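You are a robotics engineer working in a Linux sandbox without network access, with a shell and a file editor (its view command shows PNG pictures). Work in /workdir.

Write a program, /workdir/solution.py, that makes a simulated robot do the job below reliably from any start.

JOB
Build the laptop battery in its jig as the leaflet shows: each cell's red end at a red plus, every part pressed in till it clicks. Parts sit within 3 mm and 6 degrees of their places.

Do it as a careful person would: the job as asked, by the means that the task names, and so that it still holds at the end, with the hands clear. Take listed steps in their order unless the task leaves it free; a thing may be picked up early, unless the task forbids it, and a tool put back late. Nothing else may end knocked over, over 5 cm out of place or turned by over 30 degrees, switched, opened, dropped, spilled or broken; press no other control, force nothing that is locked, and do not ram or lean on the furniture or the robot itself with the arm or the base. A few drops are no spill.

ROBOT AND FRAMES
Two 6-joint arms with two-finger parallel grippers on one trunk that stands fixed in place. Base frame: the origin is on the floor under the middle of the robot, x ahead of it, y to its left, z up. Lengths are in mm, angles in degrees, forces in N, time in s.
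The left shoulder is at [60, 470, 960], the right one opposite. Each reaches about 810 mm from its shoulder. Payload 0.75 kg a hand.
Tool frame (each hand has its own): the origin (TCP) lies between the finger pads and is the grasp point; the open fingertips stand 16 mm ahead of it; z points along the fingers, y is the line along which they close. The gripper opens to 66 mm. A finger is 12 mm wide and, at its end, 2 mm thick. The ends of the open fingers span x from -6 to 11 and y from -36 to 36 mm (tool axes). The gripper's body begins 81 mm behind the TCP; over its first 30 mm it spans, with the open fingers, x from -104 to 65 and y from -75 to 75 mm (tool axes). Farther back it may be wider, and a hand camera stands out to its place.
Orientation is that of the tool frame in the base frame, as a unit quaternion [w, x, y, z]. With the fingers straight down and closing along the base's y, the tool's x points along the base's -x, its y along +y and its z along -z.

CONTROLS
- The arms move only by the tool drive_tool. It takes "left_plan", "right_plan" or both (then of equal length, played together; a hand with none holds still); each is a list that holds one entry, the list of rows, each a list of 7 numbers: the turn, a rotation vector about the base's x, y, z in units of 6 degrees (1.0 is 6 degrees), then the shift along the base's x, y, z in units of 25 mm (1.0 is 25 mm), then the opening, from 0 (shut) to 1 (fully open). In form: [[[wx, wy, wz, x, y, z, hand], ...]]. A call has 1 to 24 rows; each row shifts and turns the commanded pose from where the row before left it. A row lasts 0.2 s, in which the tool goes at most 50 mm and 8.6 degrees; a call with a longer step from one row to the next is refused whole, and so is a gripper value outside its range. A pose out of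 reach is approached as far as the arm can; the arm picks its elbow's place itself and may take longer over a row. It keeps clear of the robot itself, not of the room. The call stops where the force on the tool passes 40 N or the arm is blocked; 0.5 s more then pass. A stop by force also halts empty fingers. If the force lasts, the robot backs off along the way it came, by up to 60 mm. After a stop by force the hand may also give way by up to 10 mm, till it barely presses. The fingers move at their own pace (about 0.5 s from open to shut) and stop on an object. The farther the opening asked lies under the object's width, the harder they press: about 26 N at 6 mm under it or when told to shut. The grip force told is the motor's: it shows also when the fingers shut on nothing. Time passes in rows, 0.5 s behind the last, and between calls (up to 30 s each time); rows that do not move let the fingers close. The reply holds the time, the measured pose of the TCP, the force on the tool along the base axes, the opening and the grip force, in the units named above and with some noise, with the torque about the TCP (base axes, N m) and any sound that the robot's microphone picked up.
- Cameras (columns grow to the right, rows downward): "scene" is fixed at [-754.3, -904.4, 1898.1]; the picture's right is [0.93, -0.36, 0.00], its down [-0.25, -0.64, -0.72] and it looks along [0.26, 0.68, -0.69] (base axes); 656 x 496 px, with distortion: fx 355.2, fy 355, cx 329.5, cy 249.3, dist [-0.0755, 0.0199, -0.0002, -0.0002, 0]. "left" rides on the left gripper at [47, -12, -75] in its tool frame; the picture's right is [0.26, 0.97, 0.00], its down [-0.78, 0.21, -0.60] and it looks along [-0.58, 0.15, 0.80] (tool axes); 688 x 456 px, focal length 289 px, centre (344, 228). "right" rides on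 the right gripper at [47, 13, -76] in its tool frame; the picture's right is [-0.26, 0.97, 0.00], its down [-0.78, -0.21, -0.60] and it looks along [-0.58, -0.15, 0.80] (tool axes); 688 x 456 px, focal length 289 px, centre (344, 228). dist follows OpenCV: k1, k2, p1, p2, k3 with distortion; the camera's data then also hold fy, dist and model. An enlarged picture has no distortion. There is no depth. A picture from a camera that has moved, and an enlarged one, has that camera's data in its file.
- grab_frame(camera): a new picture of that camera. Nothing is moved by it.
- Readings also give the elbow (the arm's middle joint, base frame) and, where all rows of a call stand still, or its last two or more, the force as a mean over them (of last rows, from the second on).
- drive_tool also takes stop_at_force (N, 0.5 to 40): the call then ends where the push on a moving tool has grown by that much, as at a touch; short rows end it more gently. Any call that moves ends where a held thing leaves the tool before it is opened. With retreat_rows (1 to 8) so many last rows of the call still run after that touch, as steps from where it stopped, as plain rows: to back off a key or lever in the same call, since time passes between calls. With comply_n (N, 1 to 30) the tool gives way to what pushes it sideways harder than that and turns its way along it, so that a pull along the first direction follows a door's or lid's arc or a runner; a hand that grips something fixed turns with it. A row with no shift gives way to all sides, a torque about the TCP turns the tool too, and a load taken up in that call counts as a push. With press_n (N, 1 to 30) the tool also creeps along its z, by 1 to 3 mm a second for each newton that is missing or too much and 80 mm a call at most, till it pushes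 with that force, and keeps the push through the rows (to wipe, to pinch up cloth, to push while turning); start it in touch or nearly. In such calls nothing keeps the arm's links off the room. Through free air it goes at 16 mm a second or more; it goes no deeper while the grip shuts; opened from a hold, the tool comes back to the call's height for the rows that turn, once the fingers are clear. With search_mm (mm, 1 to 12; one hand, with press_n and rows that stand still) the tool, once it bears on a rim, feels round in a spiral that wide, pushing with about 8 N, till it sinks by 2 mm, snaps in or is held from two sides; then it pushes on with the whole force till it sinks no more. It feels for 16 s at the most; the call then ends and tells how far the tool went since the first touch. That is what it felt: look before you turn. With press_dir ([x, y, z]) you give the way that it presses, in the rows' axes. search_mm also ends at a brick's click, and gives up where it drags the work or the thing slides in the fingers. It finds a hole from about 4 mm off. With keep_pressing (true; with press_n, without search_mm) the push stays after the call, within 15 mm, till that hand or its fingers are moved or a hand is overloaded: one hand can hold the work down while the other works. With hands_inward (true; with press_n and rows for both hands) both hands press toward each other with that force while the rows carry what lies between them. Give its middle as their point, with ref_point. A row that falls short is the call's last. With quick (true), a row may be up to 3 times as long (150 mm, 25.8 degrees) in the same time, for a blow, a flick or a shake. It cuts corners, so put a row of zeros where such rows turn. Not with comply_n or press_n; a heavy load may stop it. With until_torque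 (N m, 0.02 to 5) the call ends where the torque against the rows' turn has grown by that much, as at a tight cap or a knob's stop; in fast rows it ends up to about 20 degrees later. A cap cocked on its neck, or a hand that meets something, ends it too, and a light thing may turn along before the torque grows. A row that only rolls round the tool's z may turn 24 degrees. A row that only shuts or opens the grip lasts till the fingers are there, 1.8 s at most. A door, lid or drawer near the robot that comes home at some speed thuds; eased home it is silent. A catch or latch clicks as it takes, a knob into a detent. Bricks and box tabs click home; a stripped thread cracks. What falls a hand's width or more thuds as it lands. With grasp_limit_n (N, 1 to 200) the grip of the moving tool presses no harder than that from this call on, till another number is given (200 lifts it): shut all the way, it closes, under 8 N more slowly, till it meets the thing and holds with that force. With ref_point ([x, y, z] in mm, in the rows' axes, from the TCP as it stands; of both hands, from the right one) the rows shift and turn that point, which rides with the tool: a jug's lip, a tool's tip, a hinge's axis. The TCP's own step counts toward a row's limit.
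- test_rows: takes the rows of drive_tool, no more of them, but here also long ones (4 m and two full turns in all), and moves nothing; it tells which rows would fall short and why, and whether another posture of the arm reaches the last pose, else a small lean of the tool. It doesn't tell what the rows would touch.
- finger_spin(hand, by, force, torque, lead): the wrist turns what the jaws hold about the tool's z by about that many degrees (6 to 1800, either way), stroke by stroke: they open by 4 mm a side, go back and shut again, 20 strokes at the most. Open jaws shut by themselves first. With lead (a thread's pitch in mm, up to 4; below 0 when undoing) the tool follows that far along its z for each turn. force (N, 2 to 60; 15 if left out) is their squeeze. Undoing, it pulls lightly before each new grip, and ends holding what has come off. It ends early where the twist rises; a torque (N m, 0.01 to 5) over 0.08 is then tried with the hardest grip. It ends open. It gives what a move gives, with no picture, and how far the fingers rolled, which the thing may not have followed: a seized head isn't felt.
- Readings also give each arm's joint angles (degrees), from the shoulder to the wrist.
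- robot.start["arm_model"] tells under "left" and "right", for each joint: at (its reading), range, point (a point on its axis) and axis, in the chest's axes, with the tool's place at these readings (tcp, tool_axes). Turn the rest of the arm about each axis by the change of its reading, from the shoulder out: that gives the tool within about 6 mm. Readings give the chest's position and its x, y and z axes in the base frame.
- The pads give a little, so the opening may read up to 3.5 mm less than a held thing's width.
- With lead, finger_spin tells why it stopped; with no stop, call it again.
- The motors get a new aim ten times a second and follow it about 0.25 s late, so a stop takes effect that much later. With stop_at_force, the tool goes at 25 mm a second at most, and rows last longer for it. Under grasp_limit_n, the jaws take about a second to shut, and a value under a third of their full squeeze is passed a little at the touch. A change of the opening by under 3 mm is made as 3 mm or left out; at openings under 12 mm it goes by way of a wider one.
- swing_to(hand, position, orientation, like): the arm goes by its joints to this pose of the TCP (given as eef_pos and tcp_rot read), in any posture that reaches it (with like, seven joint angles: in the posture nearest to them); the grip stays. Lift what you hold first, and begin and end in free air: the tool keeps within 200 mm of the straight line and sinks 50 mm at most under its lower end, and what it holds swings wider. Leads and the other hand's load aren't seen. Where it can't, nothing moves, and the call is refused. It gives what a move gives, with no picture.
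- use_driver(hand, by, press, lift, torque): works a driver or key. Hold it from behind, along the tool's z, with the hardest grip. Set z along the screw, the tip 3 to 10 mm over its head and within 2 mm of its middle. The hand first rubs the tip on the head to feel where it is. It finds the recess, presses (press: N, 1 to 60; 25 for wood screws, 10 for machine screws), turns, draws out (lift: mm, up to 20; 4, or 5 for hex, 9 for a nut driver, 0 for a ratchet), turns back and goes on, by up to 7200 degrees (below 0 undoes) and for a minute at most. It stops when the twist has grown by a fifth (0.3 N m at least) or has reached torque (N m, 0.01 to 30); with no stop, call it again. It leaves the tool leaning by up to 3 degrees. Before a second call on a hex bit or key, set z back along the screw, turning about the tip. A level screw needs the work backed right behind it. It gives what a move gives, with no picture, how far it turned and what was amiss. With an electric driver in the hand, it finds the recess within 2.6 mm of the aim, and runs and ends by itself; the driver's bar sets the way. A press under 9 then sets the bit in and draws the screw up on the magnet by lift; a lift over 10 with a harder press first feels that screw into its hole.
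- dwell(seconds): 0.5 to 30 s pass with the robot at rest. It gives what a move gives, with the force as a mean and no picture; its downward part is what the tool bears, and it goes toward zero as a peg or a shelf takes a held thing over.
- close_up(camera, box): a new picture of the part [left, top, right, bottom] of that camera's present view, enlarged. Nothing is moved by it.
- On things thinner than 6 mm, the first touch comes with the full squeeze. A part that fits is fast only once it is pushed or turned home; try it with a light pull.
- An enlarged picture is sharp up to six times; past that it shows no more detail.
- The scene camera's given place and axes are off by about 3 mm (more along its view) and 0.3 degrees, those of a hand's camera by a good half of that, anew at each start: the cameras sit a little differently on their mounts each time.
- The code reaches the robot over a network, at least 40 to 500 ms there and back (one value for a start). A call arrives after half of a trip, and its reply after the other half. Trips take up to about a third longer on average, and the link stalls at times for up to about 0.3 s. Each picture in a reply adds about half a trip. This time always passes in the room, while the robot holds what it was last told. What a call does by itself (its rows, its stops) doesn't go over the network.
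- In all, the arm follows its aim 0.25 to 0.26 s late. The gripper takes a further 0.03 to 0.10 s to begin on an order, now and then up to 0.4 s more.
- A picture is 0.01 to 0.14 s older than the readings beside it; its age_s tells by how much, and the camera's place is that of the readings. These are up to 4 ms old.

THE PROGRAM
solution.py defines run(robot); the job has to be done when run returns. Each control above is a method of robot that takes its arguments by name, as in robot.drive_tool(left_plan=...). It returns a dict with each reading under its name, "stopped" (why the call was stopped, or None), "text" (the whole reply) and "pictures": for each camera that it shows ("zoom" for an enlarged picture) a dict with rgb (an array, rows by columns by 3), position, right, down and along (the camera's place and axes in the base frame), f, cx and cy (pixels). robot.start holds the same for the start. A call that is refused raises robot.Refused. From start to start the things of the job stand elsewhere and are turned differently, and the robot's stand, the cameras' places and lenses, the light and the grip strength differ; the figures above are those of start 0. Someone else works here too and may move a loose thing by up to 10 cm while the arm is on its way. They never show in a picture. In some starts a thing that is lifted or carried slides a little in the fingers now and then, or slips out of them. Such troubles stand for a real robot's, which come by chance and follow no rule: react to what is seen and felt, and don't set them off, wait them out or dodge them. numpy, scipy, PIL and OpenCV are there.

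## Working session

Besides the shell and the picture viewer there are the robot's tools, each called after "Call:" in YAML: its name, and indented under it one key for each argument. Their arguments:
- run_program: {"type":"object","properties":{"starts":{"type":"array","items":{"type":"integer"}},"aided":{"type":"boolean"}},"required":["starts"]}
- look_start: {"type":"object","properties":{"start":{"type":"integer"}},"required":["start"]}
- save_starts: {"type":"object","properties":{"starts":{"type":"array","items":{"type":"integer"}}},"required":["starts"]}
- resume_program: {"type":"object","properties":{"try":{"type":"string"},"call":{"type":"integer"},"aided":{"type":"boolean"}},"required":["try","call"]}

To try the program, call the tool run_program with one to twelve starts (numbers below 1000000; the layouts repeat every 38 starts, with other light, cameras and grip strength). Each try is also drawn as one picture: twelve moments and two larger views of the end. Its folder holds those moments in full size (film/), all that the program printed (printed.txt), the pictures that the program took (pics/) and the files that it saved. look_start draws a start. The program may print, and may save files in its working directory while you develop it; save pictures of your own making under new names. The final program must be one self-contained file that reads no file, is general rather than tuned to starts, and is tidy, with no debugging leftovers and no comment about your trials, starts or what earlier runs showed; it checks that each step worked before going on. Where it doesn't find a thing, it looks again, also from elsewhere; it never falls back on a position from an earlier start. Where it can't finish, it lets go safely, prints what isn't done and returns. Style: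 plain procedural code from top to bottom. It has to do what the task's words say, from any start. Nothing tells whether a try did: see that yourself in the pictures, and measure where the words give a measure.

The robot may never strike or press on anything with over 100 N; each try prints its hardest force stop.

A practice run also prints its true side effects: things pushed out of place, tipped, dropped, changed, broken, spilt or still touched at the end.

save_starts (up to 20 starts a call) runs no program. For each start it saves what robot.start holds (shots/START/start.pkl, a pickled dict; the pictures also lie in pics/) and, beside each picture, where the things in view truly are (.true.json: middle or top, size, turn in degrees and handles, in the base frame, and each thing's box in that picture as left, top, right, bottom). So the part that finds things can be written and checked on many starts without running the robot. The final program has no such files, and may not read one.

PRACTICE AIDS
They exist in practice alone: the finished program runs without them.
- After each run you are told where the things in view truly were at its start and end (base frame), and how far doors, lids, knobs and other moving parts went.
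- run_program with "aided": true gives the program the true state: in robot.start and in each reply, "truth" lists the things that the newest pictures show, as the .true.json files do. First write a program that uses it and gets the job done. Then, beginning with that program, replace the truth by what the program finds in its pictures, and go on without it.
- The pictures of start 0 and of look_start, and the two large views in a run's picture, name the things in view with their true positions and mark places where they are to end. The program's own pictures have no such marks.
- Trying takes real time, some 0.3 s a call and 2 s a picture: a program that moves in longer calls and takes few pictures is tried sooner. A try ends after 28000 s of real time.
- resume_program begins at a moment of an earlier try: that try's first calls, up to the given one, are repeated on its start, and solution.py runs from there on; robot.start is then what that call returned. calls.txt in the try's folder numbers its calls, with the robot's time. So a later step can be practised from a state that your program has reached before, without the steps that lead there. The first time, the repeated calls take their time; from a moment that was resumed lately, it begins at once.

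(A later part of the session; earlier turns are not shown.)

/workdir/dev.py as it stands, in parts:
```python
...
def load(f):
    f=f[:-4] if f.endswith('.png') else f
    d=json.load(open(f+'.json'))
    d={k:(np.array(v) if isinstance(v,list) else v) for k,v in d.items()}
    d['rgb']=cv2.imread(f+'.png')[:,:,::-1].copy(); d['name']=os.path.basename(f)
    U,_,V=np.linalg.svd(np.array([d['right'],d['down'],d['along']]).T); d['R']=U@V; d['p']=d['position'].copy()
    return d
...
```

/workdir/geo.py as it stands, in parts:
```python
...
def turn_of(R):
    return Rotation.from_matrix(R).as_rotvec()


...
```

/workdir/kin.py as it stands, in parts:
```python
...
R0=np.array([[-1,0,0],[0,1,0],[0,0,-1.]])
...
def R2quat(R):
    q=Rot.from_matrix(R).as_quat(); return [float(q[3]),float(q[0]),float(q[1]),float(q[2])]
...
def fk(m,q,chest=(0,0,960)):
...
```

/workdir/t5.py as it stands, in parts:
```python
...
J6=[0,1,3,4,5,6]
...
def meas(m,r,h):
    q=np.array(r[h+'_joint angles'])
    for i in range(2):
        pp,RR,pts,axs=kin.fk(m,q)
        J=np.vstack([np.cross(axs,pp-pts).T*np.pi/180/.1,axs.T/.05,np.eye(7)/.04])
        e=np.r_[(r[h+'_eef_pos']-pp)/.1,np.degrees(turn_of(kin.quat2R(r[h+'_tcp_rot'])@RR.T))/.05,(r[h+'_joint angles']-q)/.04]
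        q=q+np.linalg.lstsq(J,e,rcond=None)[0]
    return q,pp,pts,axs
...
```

View /tmp/m.png

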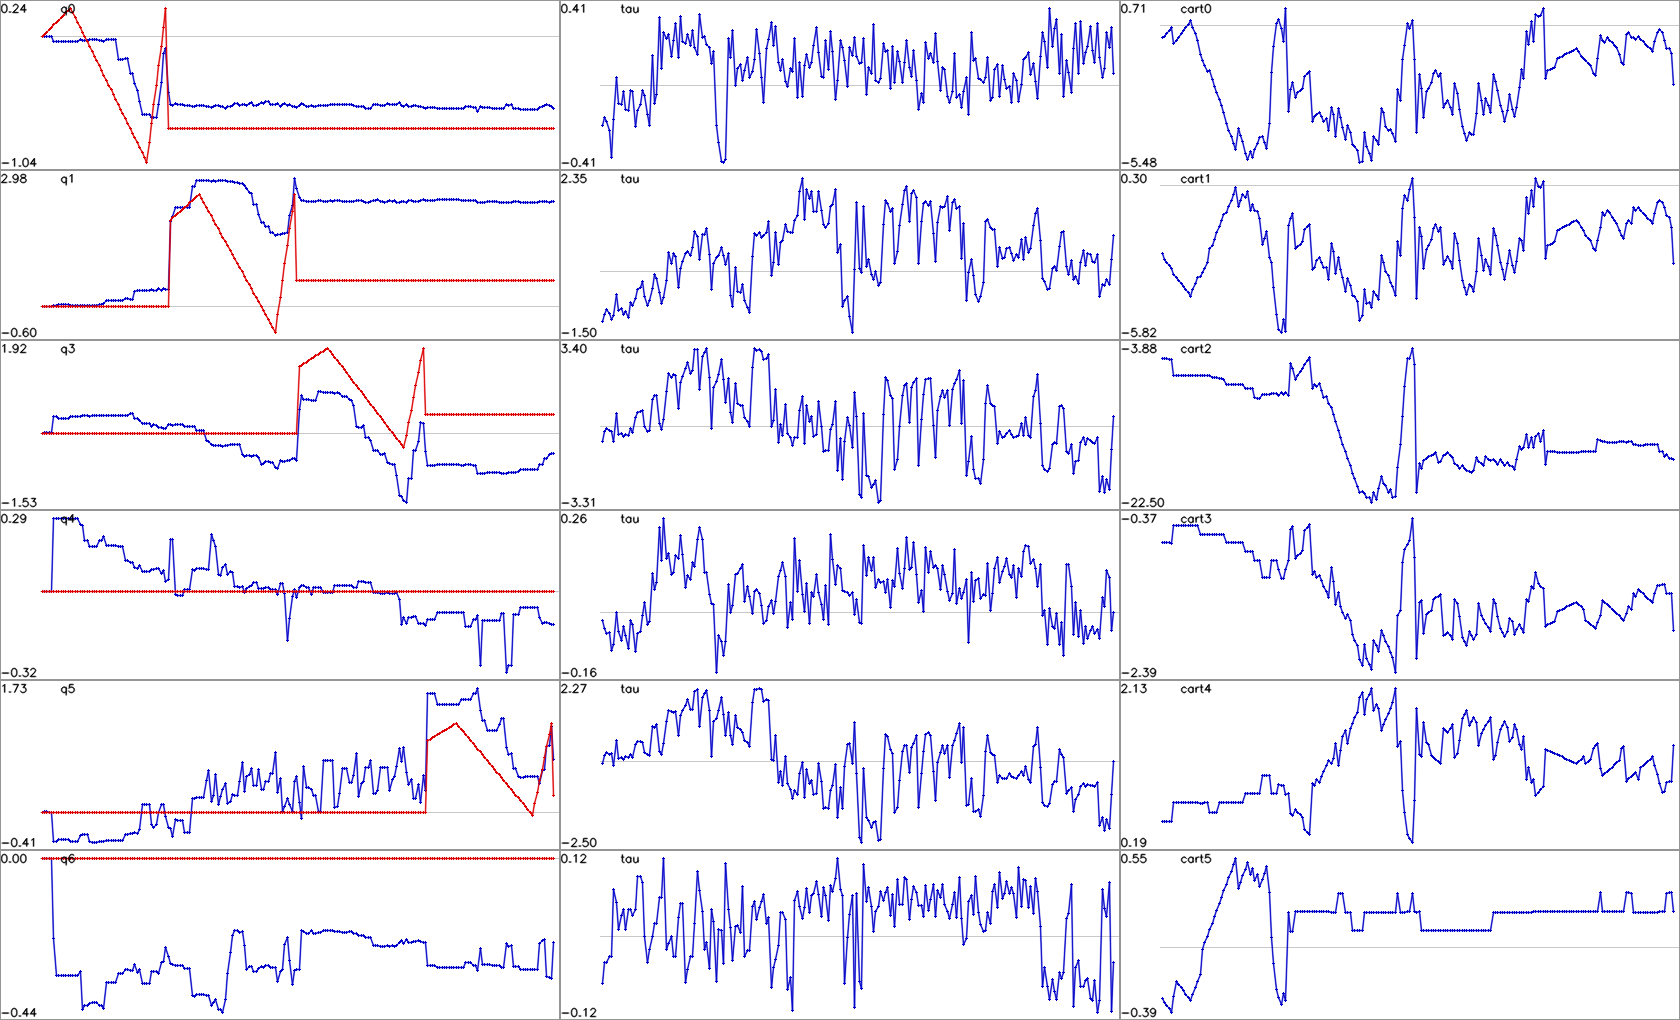

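```bash
cd /workdir && cat > t11.py <<'EOF'
exec(open('t5.py').read().split('data={}')[0])
np.set_printoptions(suppress=True,linewidth=220,precision=2,floatmode='fixed')
m,log=pickle.load(open('runs/009_start7/log.pkl','rb')); h='right'
for j,qc,r in log[:40]+log[162:205]:
    a,A=kin.fk(m,qc)[:2]
    print(j,a,np.degrees(turn_of(A@kin.R0.T)),np.array(r[h+'_mean force']),np.array(r[h+'_moment']),r[h+'_eef_pos'],r[h+'_tcp_rot'],meas(m,r,h)[0][J6])
EOF
python t11.py
```

```text
0 [413.48 -93.78 830.00] [ 0.00 -0.00  1.00] [ 0.36 -0.43  2.27] [0.14 0.03 0.07] [413.0, -96.5, 824.8] [-0.004, -0.006, 1.0, -0.006] [46.66 41.26 72.68 -0.11 66.90 45.93]
0 [413.35 -93.66 830.00] [ 0.00 -0.00  1.02] [-0.67 -1.31  2.24] [ 0.11 -0.03  0.04] [412.9, -96.6, 824.8] [-0.004, -0.006, 1.0, -0.006] [46.66 41.26 72.70 -0.11 66.91 45.93]
0 [413.22 -93.53 830.00] [ 0.00 -0.00  1.04] [-0.88 -1.60  2.15] [ 0.09 -0.02  0.04] [412.9, -96.6, 824.8] [-0.004, -0.006, 1.0, -0.006] [46.66 41.26 72.70 -0.11 66.91 45.93]
0 [413.09 -93.41 830.00] [ 0.00 -0.00  1.06] [-0.71 -1.52  2.23] [ 0.13 -0.04  0.03] [412.9, -96.6, 824.7] [-0.004, -0.006, 1.0, -0.006] [46.66 41.27 72.70 -0.11 66.91 45.93]
0 [412.96 -93.29 830.00] [ 0.00 -0.00  1.08] [-0.65 -1.87  2.60] [ 0.12 -0.03  0.03] [412.9, -96.6, 824.7] [-0.004, -0.006, 1.0, -0.006] [46.66 41.27 72.70 -0.11 66.91 45.93]
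0 [412.82 -93.16 830.00] [ 0.00 -0.00  1.10] [ 0.28 -0.02  1.91] [ 0.01 -0.13 -0.07] [412.1, -96.7, 822.8] [-0.006, -0.007, 1.0, -0.004] [46.61 41.28 73.07  0.19 66.49 45.70]
0 [412.69 -93.04 830.00] [ 0.00 -0.00  1.12] [-2.53 -2.43  1.95] [ 0.00 -0.08 -0.05] [412.1, -96.7, 822.8] [-0.006, -0.008, 1.0, -0.004] [46.62 41.28 73.07  0.19 66.49 45.59]
0 [412.56 -92.92 830.00] [ 0.00 -0.00  1.14] [-0.25 -0.51  2.01] [-0.01 -0.03 -0.01] [412.1, -96.7, 822.8] [-0.006, -0.008, 1.0, -0.004] [46.62 41.30 73.03  0.19 66.52 45.59]
0 [412.43 -92.80 830.00] [ 0.00 -0.00  1.16] [-0.32 -0.54  1.97] [-0.05 -0.05 -0.03] [412.1, -96.7, 822.8] [-0.006, -0.008, 1.0, -0.004] [46.62 41.30 73.03  0.19 66.52 45.59]
0 [412.30 -92.67 830.00] [ 0.00 -0.00  1.18] [-0.39 -0.40  2.11] [-0.01 -0.08 -0.04] [412.1, -96.7, 822.8] [-0.006, -0.008, 1.0, -0.004] [46.62 41.30 73.03  0.19 66.52 45.59]
0 [412.17 -92.55 830.00] [ 0.00 -0.00  1.20] [-0.24 -0.59  2.14] [-0.03 -0.01 -0.01] [412.1, -96.7, 822.8] [-0.006, -0.008, 1.0, -0.004] [46.62 41.30 73.03  0.19 66.52 45.59]
0 [412.03 -92.43 830.00] [ 0.00 -0.00  1.22] [-0.42 -0.71  2.38] [-0.04 -0.09 -0.04] [412.1, -96.7, 822.8] [-0.006, -0.008, 1.0, -0.004] [46.62 41.30 73.03  0.19 66.52 45.59]
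0 [411.90 -92.30 830.00] [ 0.00 -0.00  1.24] [-0.76 -0.77  1.78] [-0.04 -0.03 -0.04] [412.1, -96.7, 822.8] [-0.006, -0.008, 1.0, -0.004] [46.62 41.28 73.07  0.19 66.49 45.59]
0 [412.17 -92.55 830.00] [ 0.00 -0.00  1.20] [-0.39 -0.43  1.76] [-0.03 -0.04 -0.03] [412.1, -96.7, 822.8] [-0.006, -0.008, 1.0, -0.004] [46.62 41.28 73.07  0.19 66.49 45.59]
0 [412.43 -92.80 830.00] [ 0.00 -0.00  1.16] [-1.79 -2.41  1.97] [ 0.01 -0.10 -0.04] [412.1, -96.7, 822.8] [-0.006, -0.008, 1.0, -0.004] [46.62 41.28 73.07  0.19 66.49 45.59]
0 [412.69 -93.04 830.00] [ 0.00 -0.00  1.12] [-2.19 -2.45  1.64] [-0.03 -0.09 -0.09] [412.1, -96.7, 822.8] [-0.006, -0.008, 1.0, -0.004] [46.62 41.28 73.07  0.19 66.49 45.59]
0 [412.96 -93.29 830.00] [ 0.00 -0.00  1.08] [-2.34 -2.52  1.52] [-0.01 -0.12 -0.09] [411.8, -96.9, 822.8] [-0.006, -0.008, 1.0, -0.005] [46.63 41.28 73.07  0.16 66.59 45.60]
0 [413.22 -93.53 830.00] [ 0.00 -0.00  1.04] [-2.28 -2.27  1.19] [ 0.00 -0.09 -0.08] [411.8, -97.0, 822.8] [-0.006, -0.009, 1.0, -0.005] [46.63 41.27 73.08  0.16 66.59 45.49]
0 [413.48 -93.78 830.00] [ 0.00 -0.00  1.00] [-0.68 -0.88  1.61] [-0.01  0.08  0.00] [411.9, -97.1, 822.8] [-0.006, -0.009, 1.0, -0.005] [46.63 41.27 73.08  0.10 66.59 45.50]
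0 [413.74 -94.03 830.00] [ 0.00 -0.00  0.96] [-0.25 -0.82  1.92] [0.01 0.07 0.04] [411.9, -97.1, 822.8] [-0.006, -0.009, 1.0, -0.005] [46.63 41.27 73.08  0.10 66.59 45.50]
0 [414.01 -94.28 830.00] [ 0.00 -0.00  0.92] [-0.06 -0.73  1.68] [0.00 0.10 0.02] [412.2, -96.8, 822.8] [-0.005, -0.009, 1.0, -0.005] [46.64 41.28 73.07  0.07 66.49 45.51]
0 [414.27 -94.52 830.00] [ 0.00 -0.00  0.88] [-3.99 -3.78  2.23] [0.06 0.02 0.00] [412.1, -96.9, 822.6] [-0.005, -0.009, 1.0, -0.005] [46.64 41.29 73.09  0.07 66.49 45.51]
0 [414.53 -94.77 830.00] [ 0.00 -0.00  0.84] [-3.64 -4.08  1.51] [ 0.10  0.03 -0.02] [412.1, -96.9, 822.6] [-0.005, -0.009, 1.0, -0.005] [46.64 41.29 73.09  0.07 66.49 45.51]
0 [414.79 -95.02 830.00] [ 0.00 -0.00  0.80] [-3.90 -4.21  1.85] [ 0.07  0.06 -0.02] [412.1, -96.9, 822.6] [-0.005, -0.009, 1.0, -0.005] [46.64 41.29 73.09  0.07 66.49 45.51]
0 [415.05 -95.27 830.00] [ 0.00 -0.00  0.76] [-1.67 -0.57  1.44] [ 0.04  0.05 -0.06] [412.1, -96.9, 822.4] [-0.006, -0.009, 1.0, -0.005] [46.63 41.31 73.08  0.10 66.50 45.50]
0 [415.32 -95.51 830.00] [ 0.00 -0.00  0.72] [-1.02 -0.65  1.79] [ 0.07  0.03 -0.06] [412.1, -96.9, 822.4] [-0.006, -0.009, 1.0, -0.005] [46.63 41.31 73.08  0.10 66.50 45.50]
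0 [415.58 -95.76 830.00] [ 0.00 -0.00  0.68] [-2.11 -1.10  2.08] [-0.03  0.13 -0.12] [412.1, -96.9, 822.3] [-0.006, -0.009, 1.0, -0.005] [46.62 41.32 73.08  0.12 66.49 45.50]
0 [415.84 -96.01 830.00] [ 0.00 -0.00  0.64] [-4.80 -4.44  2.05] [0.10 0.02 0.02] [411.9, -97.1, 821.7] [-0.006, -0.009, 1.0, -0.006] [46.63 41.39 73.09  0.08 66.51 45.57]
0 [416.10 -96.26 830.00] [ 0.00 -0.00  0.60] [-6.01 -5.63  1.17] [0.10 0.02 0.01] [411.9, -97.1, 821.7] [-0.006, -0.009, 1.0, -0.006] [46.63 41.39 73.09  0.08 66.51 45.57]
0 [416.36 -96.51 830.00] [ 0.00 -0.00  0.56] [-5.81 -5.72  1.63] [ 0.09 -0.01  0.00] [411.9, -97.1, 821.7] [-0.006, -0.009, 1.0, -0.006] [46.63 41.39 73.09  0.08 66.51 45.57]
0 [416.62 -96.76 830.00] [ 0.00 -0.00  0.52] [-5.83 -5.59  1.13] [ 0.10 -0.02  0.03] [411.9, -97.1, 821.7] [-0.006, -0.009, 1.0, -0.006] [46.63 41.39 73.09  0.08 66.51 45.57]
0 [416.88 -97.00 830.00] [ 0.00 -0.00  0.48] [-6.01 -5.51  1.30] [0.10 0.00 0.03] [411.9, -97.1, 821.7] [-0.006, -0.009, 1.0, -0.006] [46.63 41.39 73.09  0.08 66.51 45.57]
0 [417.14 -97.25 830.00] [ 0.00 -0.00  0.44] [-2.88 -2.53  1.88] [ 0.03  0.08 -0.03] [413.0, -98.1, 821.7] [-0.006, -0.007, 1.0, -0.006] [46.47 41.39 73.09  0.08 66.50 45.60]
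0 [417.40 -97.50 830.00] [ 0.00 -0.00  0.40] [-5.81 -4.94  1.72] [ 0.10 -0.03 -0.05] [413.0, -98.1, 821.7] [-0.006, -0.007, 1.0, -0.006] [46.47 41.39 73.09  0.08 66.50 45.60]
0 [417.66 -97.75 830.00] [ 0.00 -0.00  0.36] [-5.99 -5.51  1.57] [ 0.07 -0.01 -0.05] [413.0, -98.1, 821.7] [-0.006, -0.007, 1.0, -0.006] [46.47 41.39 73.09  0.08 66.50 45.60]
0 [417.92 -98.00 830.00] [ 0.00 -0.00  0.32] [-6.54 -6.46  1.42] [ 0.10 -0.03  0.07] [412.8, -98.5, 821.2] [-0.007, -0.007, 1.0, -0.007] [46.47 41.44 73.09  0.02 66.59 45.61]
0 [418.18 -98.25 830.00] [ 0.00 -0.00  0.28] [-7.22 -6.97  1.52] [ 0.10 -0.03  0.05] [412.8, -98.5, 821.2] [-0.007, -0.007, 1.0, -0.007] [46.47 41.44 73.09  0.02 66.59 45.61]
0 [418.44 -98.50 830.00] [ 0.00 -0.00  0.24] [-6.07 -5.85  1.32] [ 0.09 -0.03  0.03] [413.4, -99.5, 821.2] [-0.007, -0.006, 1.0, -0.007] [46.35 41.43 73.13  0.01 66.61 45.61]
0 [418.70 -98.75 830.00] [ 0.00 -0.00  0.20] [-6.31 -5.87  0.92] [ 0.13 -0.04  0.03] [413.4, -99.5, 821.2] [-0.007, -0.006, 1.0, -0.007] [46.35 41.43 73.13  0.01 66.61 45.61]
0 [418.96 -99.00 830.00] [ 0.00 -0.00  0.16] [-8.10 -7.84  0.93] [ 0.09 -0.03 -0.02] [414.0, -100.0, 820.1] [-0.007, -0.005, 1.0, -0.008] [46.27 41.60 73.03 -0.01 66.62 45.62]
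5 [ 413.41 -103.71  822.71] [-1.45  1.40  0.24] [-3.32 -2.90 -1.37] [ 0.07  0.00 -0.04] [411.6, -106.1, 806.3] [-0.024, -0.004, 0.999, -0.028] [46.07 43.73 71.97 -0.22 68.56 45.62]
5 [ 413.36 -103.76  822.71] [-1.46  1.42  0.24] [-1.10 -1.32 -1.78] [ 0.05 -0.02 -0.02] [411.6, -106.1, 806.3] [-0.024, -0.004, 0.999, -0.028] [46.07 43.73 71.97 -0.22 68.56 45.62]
5 [ 413.32 -103.81  822.71] [-1.48  1.43  0.24] [-1.06 -1.08 -1.72] [ 0.05 -0.02 -0.07] [411.6, -106.1, 806.3] [-0.024, -0.004, 0.999, -0.028] [46.07 43.73 71.97 -0.22 68.56 45.62]
5 [ 413.27 -103.86  822.71] [-1.49  1.45  0.24] [-1.21 -0.78 -1.80] [ 0.07 -0.03 -0.08] [411.6, -106.1, 806.3] [-0.024, -0.004, 0.999, -0.028] [46.07 43.73 71.97 -0.22 68.56 45.62]
5 [ 413.22 -103.91  822.72] [-1.51  1.46  0.24] [ 2.08  2.61 -1.24] [ 0.04  0.07 -0.05] [411.9, -105.7, 806.2] [-0.024, -0.004, 0.999, -0.027] [46.06 43.73 71.99 -0.19 68.40 45.61]
5 [ 413.17 -103.96  822.72] [-1.52  1.47  0.24] [ 1.49  1.65 -1.80] [-0.01  0.05 -0.10] [411.9, -105.7, 806.2] [-0.024, -0.004, 0.999, -0.027] [46.06 43.73 71.99 -0.19 68.40 45.61]
5 [ 413.12 -104.01  822.72] [-1.53  1.49  0.24] [ 1.59  2.12 -1.39] [ 0.00  0.04 -0.06] [411.9, -105.7, 806.2] [-0.024, -0.004, 0.999, -0.027] [46.06 43.73 71.99 -0.19 68.40 45.61]
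5 [ 413.07 -104.06  822.72] [-1.55  1.50  0.24] [ 1.67  2.02 -1.49] [ 0.04  0.05 -0.07] [411.9, -105.7, 806.2] [-0.024, -0.004, 0.999, -0.027] [46.06 43.73 71.99 -0.19 68.40 45.61]
5 [ 413.03 -104.11  822.73] [-1.56  1.52  0.24] [ 1.67  1.93 -1.89] [ 0.05  0.08 -0.09] [411.9, -105.7, 806.2] [-0.024, -0.004, 0.999, -0.027] [46.06 43.73 71.99 -0.19 68.40 45.61]
5 [ 412.98 -104.16  822.73] [-1.58  1.53  0.24] [ 1.32  1.54 -1.70] [ 0.00  0.08 -0.07] [411.9, -105.7, 806.2] [-0.024, -0.004, 0.999, -0.027] [46.06 43.73 71.99 -0.19 68.40 45.61]
5 [ 412.93 -104.21  822.73] [-1.59  1.54  0.24] [ 1.65  1.68 -1.58] [ 0.04  0.06 -0.08] [411.9, -105.7, 806.2] [-0.024, -0.004, 0.999, -0.027] [46.06 43.73 71.99 -0.19 68.40 45.61]
5 [ 412.88 -104.26  822.74] [-1.61  1.56  0.24] [ 1.55  1.98 -1.28] [ 0.03  0.05 -0.07] [411.9, -105.7, 806.2] [-0.024, -0.004, 0.999, -0.027] [46.06 43.73 71.99 -0.19 68.40 45.61]
5 [ 412.83 -104.31  822.74] [-1.62  1.57  0.24] [ 1.81  2.03 -1.63] [-0.02  0.03 -0.03] [411.9, -105.7, 806.2] [-0.024, -0.004, 0.999, -0.027] [46.06 43.73 71.99 -0.19 68.40 45.61]
5 [ 412.93 -104.21  822.73] [-1.59  1.54  0.24] [ 1.60  1.73 -1.33] [ 0.02  0.08 -0.11] [411.9, -105.7, 806.2] [-0.024, -0.004, 0.999, -0.027] [46.06 43.73 71.99 -0.19 68.40 45.61]
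5 [ 413.03 -104.11  822.73] [-1.56  1.52  0.24] [ 0.60  0.78 -2.08] [ 0.11 -0.02 -0.05] [411.8, -105.8, 806.3] [-0.024, -0.004, 0.999, -0.027] [46.06 43.73 71.97 -0.19 68.47 45.61]
5 [ 413.12 -104.01  822.72] [-1.53  1.49  0.24] [ 1.41  2.11 -1.19] [-0.03  0.10 -0.09] [411.8, -105.8, 806.3] [-0.024, -0.004, 0.999, -0.027] [46.06 43.73 71.97 -0.19 68.47 45.61]
5 [ 413.22 -103.91  822.72] [-1.51  1.46  0.24] [-0.21  0.46 -1.91] [ 0.10 -0.01 -0.09] [411.8, -105.9, 806.3] [-0.023, -0.004, 0.999, -0.028] [46.07 43.73 71.98 -0.24 68.47 45.63]
5 [ 413.32 -103.81  822.71] [-1.48  1.43  0.24] [ 1.54  2.24 -1.76] [ 0.06  0.06 -0.05] [411.8, -105.9, 806.3] [-0.023, -0.004, 0.999, -0.028] [46.07 43.73 71.98 -0.24 68.47 45.63]
5 [ 413.41 -103.71  822.71] [-1.45  1.40  0.24] [ 2.06  2.52 -2.11] [ 0.02  0.06 -0.08] [411.8, -105.9, 806.3] [-0.023, -0.004, 0.999, -0.028] [46.07 43.73 71.98 -0.24 68.47 45.63]
5 [ 413.51 -103.61  822.70] [-1.42  1.38  0.24] [-2.34 -1.98 -1.58] [ 0.13 -0.02 -0.04] [411.6, -106.1, 806.3] [-0.024, -0.004, 0.999, -0.028] [46.07 43.73 71.97 -0.22 68.56 45.62]
5 [ 413.61 -103.51  822.70] [-1.39  1.35  0.24] [-2.54 -2.31 -2.10] [ 0.12 -0.06 -0.09] [411.6, -106.1, 806.3] [-0.024, -0.004, 0.999, -0.028] [46.07 43.73 71.97 -0.22 68.56 45.62]
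5 [ 413.70 -103.41  822.69] [-1.36  1.32  0.24] [-4.13 -4.27 -1.55] [ 0.10 -0.04 -0.07] [412.4, -105.6, 807.7] [-0.024, -0.004, 0.999, -0.027] [46.04 43.68 71.79 -0.20 68.63 45.61]
5 [ 413.80 -103.31  822.69] [-1.33  1.29  0.24] [ 0.64  1.16 -1.74] [-0.02  0.11 -0.02] [413.4, -105.0, 807.6] [-0.021, -0.005, 0.999, -0.026] [46.08 43.68 71.78 -0.40 68.32 45.67]
5 [ 413.90 -103.21  822.68] [-1.30  1.26  0.24] [ 4.36  5.08 -1.56] [-0.08  0.01  0.08] [413.3, -104.3, 807.5] [-0.02, -0.004, 1.0, -0.024] [46.07 43.68 71.78 -0.22 68.18 45.62]
5 [ 413.99 -103.11  822.68] [-1.28  1.24  0.24] [ 4.67  5.36 -1.50] [-0.08  0.02  0.05] [413.3, -104.3, 807.5] [-0.02, -0.004, 1.0, -0.024] [46.07 43.68 71.78 -0.22 68.18 45.62]
5 [ 414.09 -103.01  822.67] [-1.25  1.21  0.24] [ 4.94  5.16 -1.17] [-0.08 -0.01  0.08] [413.6, -104.0, 807.4] [-0.02, -0.004, 1.0, -0.024] [46.07 43.69 71.80 -0.22 68.04 45.62]
5 [ 414.19 -102.91  822.67] [-1.22  1.18  0.24] [ 4.14  5.17 -1.07] [-0.07 -0.02  0.10] [413.6, -104.0, 807.4] [-0.02, -0.004, 1.0, -0.024] [46.07 43.69 71.80 -0.22 68.04 45.62]
5 [ 414.28 -102.81  822.67] [-1.19  1.15  0.24] [ 2.15  2.62 -1.24] [-0.02 -0.07  0.07] [413.6, -104.1, 807.4] [-0.02, -0.004, 1.0, -0.024] [46.06 43.69 71.81 -0.22 68.04 45.62]
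5 [ 414.38 -102.71  822.66] [-1.16  1.13  0.24] [ 1.90  2.57 -1.17] [-0.08 -0.05  0.09] [413.6, -104.1, 807.4] [-0.02, -0.004, 1.0, -0.024] [46.06 43.69 71.81 -0.22 68.04 45.62]
5 [ 414.48 -102.61  822.66] [-1.13  1.10  0.24] [ 1.84  2.61 -0.97] [-0.06 -0.02  0.10] [413.6, -104.1, 807.4] [-0.02, -0.004, 1.0, -0.024] [46.06 43.69 71.81 -0.22 68.04 45.62]
5 [ 414.57 -102.51  822.65] [-1.10  1.07  0.24] [-1.62 -1.67 -0.76] [ 0.02 -0.12  0.06] [413.4, -104.3, 807.5] [-0.02, -0.004, 1.0, -0.024] [46.06 43.67 71.81 -0.22 68.12 45.62]
5 [ 414.67 -102.41  822.65] [-1.08  1.04  0.24] [-1.52 -1.01 -1.62] [ 0.02 -0.13  0.07] [413.2, -104.4, 807.5] [-0.021, -0.004, 0.999, -0.024] [46.06 43.68 71.79 -0.19 68.21 45.61]
5 [ 414.77 -102.31  822.65] [-1.05  1.01  0.24] [-0.63 -0.99 -1.80] [ 0.02 -0.10  0.06] [413.2, -104.4, 807.5] [-0.021, -0.004, 0.999, -0.024] [46.06 43.68 71.79 -0.19 68.21 45.61]
5 [ 414.87 -102.21  822.64] [-1.02  0.99  0.24] [ 2.86  3.41 -1.74] [ 0.11 -0.01 -0.03] [414.5, -103.7, 807.4] [-0.017, -0.005, 1.0, -0.023] [46.10 43.68 71.79 -0.43 67.80 45.68]
5 [ 414.96 -102.11  822.64] [-0.99  0.96  0.24] [ 3.17  3.58 -1.19] [ 0.01  0.11 -0.04] [414.7, -103.5, 807.4] [-0.017, -0.005, 1.0, -0.022] [46.09 43.68 71.80 -0.40 67.71 45.67]
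5 [ 415.06 -102.01  822.64] [-0.96  0.93  0.24] [ 2.41  2.61 -1.74] [ 0.07 -0.03 -0.08] [414.6, -103.5, 807.4] [-0.017, -0.005, 1.0, -0.022] [46.09 43.68 71.81 -0.40 67.72 45.67]
5 [ 415.16 -101.91  822.63] [-0.93  0.90  0.24] [ 5.39  5.83 -1.91] [-0.07  0.00  0.11] [414.7, -102.8, 807.1] [-0.017, -0.004, 1.0, -0.02] [46.06 43.70 71.82 -0.19 67.52 45.62]
5 [ 415.25 -101.81  822.63] [-0.90  0.88  0.24] [ 3.80  4.73 -1.52] [-0.06 -0.02  0.05] [414.7, -102.8, 807.1] [-0.017, -0.004, 1.0, -0.02] [46.06 43.70 71.82 -0.19 67.52 45.62]
5 [ 415.35 -101.70  822.63] [-0.87  0.85  0.24] [ 3.76  3.96 -0.94] [-0.09  0.00  0.04] [414.9, -102.6, 807.0] [-0.016, -0.004, 1.0, -0.019] [46.06 43.70 71.83 -0.20 67.40 45.62]
5 [ 415.45 -101.60  822.62] [-0.85  0.82  0.24] [ 1.86  2.66 -1.65] [ 0.04 -0.12  0.08] [414.9, -102.6, 807.0] [-0.017, -0.004, 1.0, -0.019] [46.06 43.68 71.87 -0.17 67.39 45.61]
5 [ 415.54 -101.50  822.62] [-0.82  0.79  0.24] [ 2.02  2.19 -2.09] [ 0.00 -0.10  0.08] [414.9, -102.6, 807.0] [-0.017, -0.004, 1.0, -0.019] [46.06 43.68 71.87 -0.17 67.39 45.61]
5 [ 415.64 -101.40  822.62] [-0.79  0.76  0.24] [ 2.19  2.57 -1.51] [ 0.03 -0.10  0.07] [414.9, -102.6, 807.1] [-0.017, -0.004, 1.0, -0.019] [46.06 43.67 71.87 -0.17 67.39 45.61]
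5 [ 415.74 -101.30  822.62] [-0.76  0.74  0.24] [ 1.83  2.28 -2.00] [ 0.02 -0.16  0.07] [414.9, -102.6, 807.1] [-0.017, -0.004, 1.0, -0.019] [46.06 43.67 71.87 -0.17 67.39 45.61]
```

```bash
cd /workdir && python -c "
import json
for t in json.load(open('shots/7/pics/000_scene.true.json')): print(t)
" | cut -c1-260
cat kin.py > solution.py; cat >> solution.py <<'EOF'
import time,pickle
def run(robot):
    s=robot.start; h='right'; m=s['arm_model'][h]; log=[]
    def keep(r): return {k:v for k,v in r.items() if k not in('truth','pictures')}
    def go(tag,rows,**k):
        r=robot.drive_tool(right_plan=[[[*(np.array(w[:3])/6).tolist(),*(np.array(w[3:6])/25).tolist(),0] for w in rows]],**k)
        log.append((tag,rows,keep(r))); return r
    Z=[0]*6
    p=np.array([380,-470,860.])
    robot.swing_to(hand=h,position=p.tolist(),orientation=R2quat(R0))
    go('z',[Z]*3)
    t=time.time()
    for k,d in ((3,.2),(1,.05)):
        for sg in (1,-1):
            for i in range(20):
                w=[0]*6;w[k]=sg*d; go(f'micro{k}',[w,Z,Z])
    print(time.time()-t)
    rng=np.random.default_rng(0)
    for i in range(14):
        w=np.r_[rng.normal(size=3)*2,rng.normal(size=3)*[8,8,0]]
        go('out',[w.tolist()]*5); go('back',[(-w).tolist()]*5)
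        go('home',[[0,0,0,10,10,20],[0,0,0,10,10,20],Z,[0,0,0,-10,-10,-20],[0,0,0,-10,-10,-20],Z,Z,Z])
    print(time.time()-t)
    go('down',[[0,0,0,0,0,-20]]*3+[Z]*3)
    for f in (8,):
        print(go('touch',[[0,0,0,0,0,-5]]*16,stop_at_force=f)['text'])
        go('rest',[Z]*3)
        for i in range(8): go('up',[[0,0,0,0,0,4],Z,Z,Z])
        print(go('press',[Z]*10,press_n=10)['text'])
        go('rest',[Z]*3)
        print(go('press',[Z]*10,press_n=25)['text'])
        go('rest',[Z]*3)
        for i in range(10): go('up',[[0,0,0,0,0,4],Z,Z,Z])
        print(go('search',[Z]*4,press_n=15,search_mm=3)['text'])
        go('rest',[Z]*3)
        for i in range(10): go('up',[[0,0,0,0,0,4],Z,Z,Z])
        for i in range(16): go('dn',[[0,0,0,0,0,-4],Z,Z,Z])
        for i in range(16): go('up',[[0,0,0,0,0,4],Z,Z,Z])
    print(time.time()-t)
    pickle.dump((m,log),open('log.pkl','wb'))
EOF
```

```text
time_s
things
```

```bash
cd /workdir && python -c "
import json,glob
for s in (7,):
  seen=set()
  for f in glob.glob(f'shots/{s}/pics/*.true.json'):
    for t in json.load(open(f))['things']:
        k=str({a:b for a,b in t.items() if 'box' not in a})
        if k not in seen: seen.add(k); print(k[:250])
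"
```

```text
{'name': 'controller board', 'centre': [300.0, -71.0, 750.0], 'size': [120.0, 5.0, 18.0], 'yaw': 83.0, 'tilt': 90, 'foot_top_z': [748.0, 753.0]}
{'name': 'battery connector', 'centre': [289.0, -345.0, 745.0], 'size': [31.0, 11.0, 17.0], 'yaw': -67.0, 'tilt': 90, 'foot_top_z': [740.0, 751.0]}
{'name': 'contact plate', 'centre': [328.0, -153.0, 757.0], 'size': [4.0, 44.0, 18.0], 'yaw': -90.0, 'tilt': 0, 'foot_top_z': [748.0, 766.0]}
{'name': 'contact plate', 'centre': [328.0, -203.0, 757.0], 'size': [4.0, 44.0, 18.0], 'yaw': -90.0, 'tilt': 0, 'foot_top_z': [748.0, 766.0]}
{'name': 'battery cell', 'centre': [285.0, 327.0, 757.0], 'size': [65.0, 18.0, 18.0], 'yaw': -90.0, 'tilt': 0, 'foot_top_z': [748.0, 766.0]}
{'name': 'battery cell', 'centre': [368.0, 292.0, 757.0], 'size': [65.0, 18.0, 18.0], 'yaw': 90.0, 'tilt': 0, 'foot_top_z': [748.0, 766.0]}
{'name': 'battery cell', 'centre': [418.0, 292.0, 757.0], 'size': [65.0, 18.0, 18.0], 'yaw': -90.0, 'tilt': 0, 'foot_top_z': [748.0, 766.0]}
{'name': 'battery cell', 'centre': [269.0, 166.0, 757.0], 'size': [65.0, 18.0, 18.0], 'yaw': -58.0, 'tilt': 179, 'foot_top_z': [748.0, 767.0]}
{'name': 'battery cell', 'centre': [368.0, 202.0, 757.0], 'size': [65.0, 18.0, 18.0], 'yaw': -90.0, 'tilt': 0, 'foot_top_z': [748.0, 766.0]}
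{'name': 'battery cell', 'centre': [418.0, 202.0, 757.0], 'size': [65.0, 18.0, 18.0], 'yaw': -90.0, 'tilt': 0, 'foot_top_z': [748.0, 766.0]}
{'name': 'battery lid', 'centre': [492.0, 36.0, 755.0], 'size': [234.0, 56.0, 13.0], 'yaw': -100.0, 'tilt': 0, 'foot_top_z': [748.0, 761.0]}
{'name': 'battery shell', 'centre': [377.0, 22.0, 758.0], 'size': [234.0, 74.0, 20.0], 'yaw': -90.0, 'tilt': 0, 'foot_top_z': [748.0, 768.0]}
{'name': 'battery parts board', 'centre': [413.0, 22.0, 748.0], 'size': [640.0, 300.0, 16.0], 'yaw': -90.0, 'tilt': 0, 'foot_top_z': [740.0, 756.0]}
```

```bash
cd /workdir && sed -i 's/p=np.array(\[380,-470,860.\])/p=np.array([500,-230,860.])/' solution.py
```

```text
(no output)
```

Call:
run_program:
  starts: [7]

```text
start 7: the program ran to its end; ended at 341 s after 193 calls; force stops 1, the hardest at 41 N; side effects: none; picture: runs/010_start7/film.png
truly, at the start (base frame, mm): controller board middle [300.0, -71.0, 750.0], turned 83.0 degrees; battery connector middle [289.0, -345.0, 745.0], turned -67.0 degrees; contact plate middle [328.0, -153.0, 757.0], turned -90.0 degrees; contact plate middle [328.0, -203.0, 757.0], turned -90.0 degrees; battery cell middle [285.0, 327.0, 757.0], turned -90.0 degrees; battery cell middle [368.0, 292.0, 757.0], turned 90.0 degrees; battery cell middle [418.0, 292.0, 757.0], turned -90.0 degrees; battery cell middle [269.0, 166.0, 757.0], turned -58.0 degrees; battery cell middle [368.0, 202.0, 757.0], turned -90.0 degrees; battery cell middle [418.0, 202.0, 757.0], turned -90.0 degrees; battery lid middle [492.0, 36.0, 755.0], turned -100.0 degrees; battery shell middle [377.0, 22.0, 758.0], turned -90.0 degrees; battery parts board middle [413.0, 22.0, 748.0], turned -90.0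 degrees
truly, at the end (base frame, mm): controller board middle [301.0, -71.0, 750.0], turned 83.0 degrees; battery cell middle [285.0, 327.0, 757.0], turned -90.0 degrees; battery cell middle [368.0, 292.0, 757.0], turned 90.0 degrees; battery cell middle [418.0, 292.0, 757.0], turned -90.0 degrees; battery cell middle [368.0, 202.0, 757.0], turned -90.0 degrees; battery cell middle [418.0, 202.0, 757.0], turned -90.0 degrees; battery lid middle [492.0, 36.0, 755.0], turned -100.0 degrees; battery parts board middle [413.0, 22.0, 748.0], turned -90.0 degrees; battery shell middle [377.0, 22.0, 758.0], turned -90.0 degrees; battery leaflet middle [760.0, 19.0, 873.0], turned -92.0 degrees; yellow plug middle [563.0, -677.0, 745.0], turned -90.0 degrees
06]
left_contact_force: [0.0, -0.2, 0.5]
left_mean force: [0.47, -0.19, -0.07]
left_moment: [-0.05, -0.04, 0.01]
left_width: 65.9
left_grip_force: 0.1
left_joint angles: [29.8, 2.3, 0.0, 82.6, 0.0, 96.5, 29.6]
left_elbow: [122.0, 434.0, 1257.0]
right_eef_pos: [496.5, -230.9, 763.2]
right_tcp_rot: [-0.004, 0.0, 1.0, -0.003]
right_contact_force: [-1.9, -1.8, 9.7]
right_mean force: [0.0, 0.02, 2.09]
right_moment: [-0.04, 0.24, 0.01]
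right_width: 0.0
right_grip_force: 25.4
right_joint angles: [28.7, 44.4, 0.0, 80.0, 0.0, 56.2, 28.7]
right_elbow: [280.9, -349.1, 1132.9]
right joints allow a turn about the tool's z of: [140.0, -200.0]
chest position: [-0.3, -0.0, 960.1]
chest axes: [[1.0, 0.0, 0.0002], [0.0, 1.0, 0.0], [-0.0002, 0.0, 1.0]]
time_s: 233.5
left_eef_pos: [377.4, 288.4, 1084.6]
left_tcp_rot: [-0.01, 0.001, 1.0, 0.006]
left_contact_force: [0.1, 0.0, 0.2]
left_mean force: [0.58, -0.07, -0.09]
left_moment: [-0.04, -0.05, -0.05]
left_width: 65.9
left_grip_force: 0.2
left_joint angles: [29.8, 2.3, 0.0, 82.6, 0.0, 96.5, 29.6]
left_elbow: [122.0, 434.0, 1257.0]
right_eef_pos: [496.9, -230.9, 762.8]
right_tcp_rot: [-0.003, 0.0, 1.0, -0.003]
right_contact_force: [-12.1, -6.4, 27.6]
right_mean force: [-11.07, -6.39, 25.7]
right_moment: [-0.23, 0.44, 0.02]
right_width: 0.0
right_grip_force: 25.5
right_joint angles: [28.7, 44.5, 0.0, 80.0, -0.1, 56.1, 28.7]
right_elbow: [281.9, -349.1, 1132.2]
right joints allow a turn about the tool's z of: [140.0, -200.0]
chest position: [-0.6, 0.2, 960.0]
chest axes: [[1.0, 0.0, 0.0007], [0.0, 1.0, -0.0001], [-0.0007, 0.0001, 1.0]]
time_s: 270.3
left_eef_pos: [377.4, 288.4, 1084.6]
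left_tcp_rot: [-0.01, 0.001, 1.0, 0.006]
left_contact_force: [0.8, -1.1, 0.1]
left_mean force: [0.5, -0.08, 0.04]
left_moment: [-0.11, 0.01, 0.01]
left_width: 65.9
left_grip_force: 0.1
left_joint angles: [29.8, 2.3, 0.0, 82.6, 0.0, 96.5, 29.6]
left_elbow: [122.0, 434.0, 1257.0]
right_eef_pos: [496.2, -231.5, 763.1]
right_tcp_rot: [-0.001, -0.002, 1.0, 0.0]
right_contact_force: [-4.4, -2.0, 13.4]
right_mean force: [-0.93, -0.23, 9.96]
right_moment: [-0.06, 0.18, -0.09]
right_width: 0.0
right_grip_force: 25.3
right_joint angles: [28.6, 44.0, 0.0, 80.9, 0.1, 55.2, 28.3]
right_elbow: [280.1, -350.0, 1134.0]
right joints allow a turn about the tool's z of: [140.0, -200.0]
the right tool went since the first touch: [0.2, 0.0, 0.0]
chest position: [-0.4, 0.1, 960.0]
chest axes: [[1.0, 0.0, 0.0002], [0.0, 1.0, 0.0], [-0.0002, 0.0, 1.0]]
235.68797707557678
```

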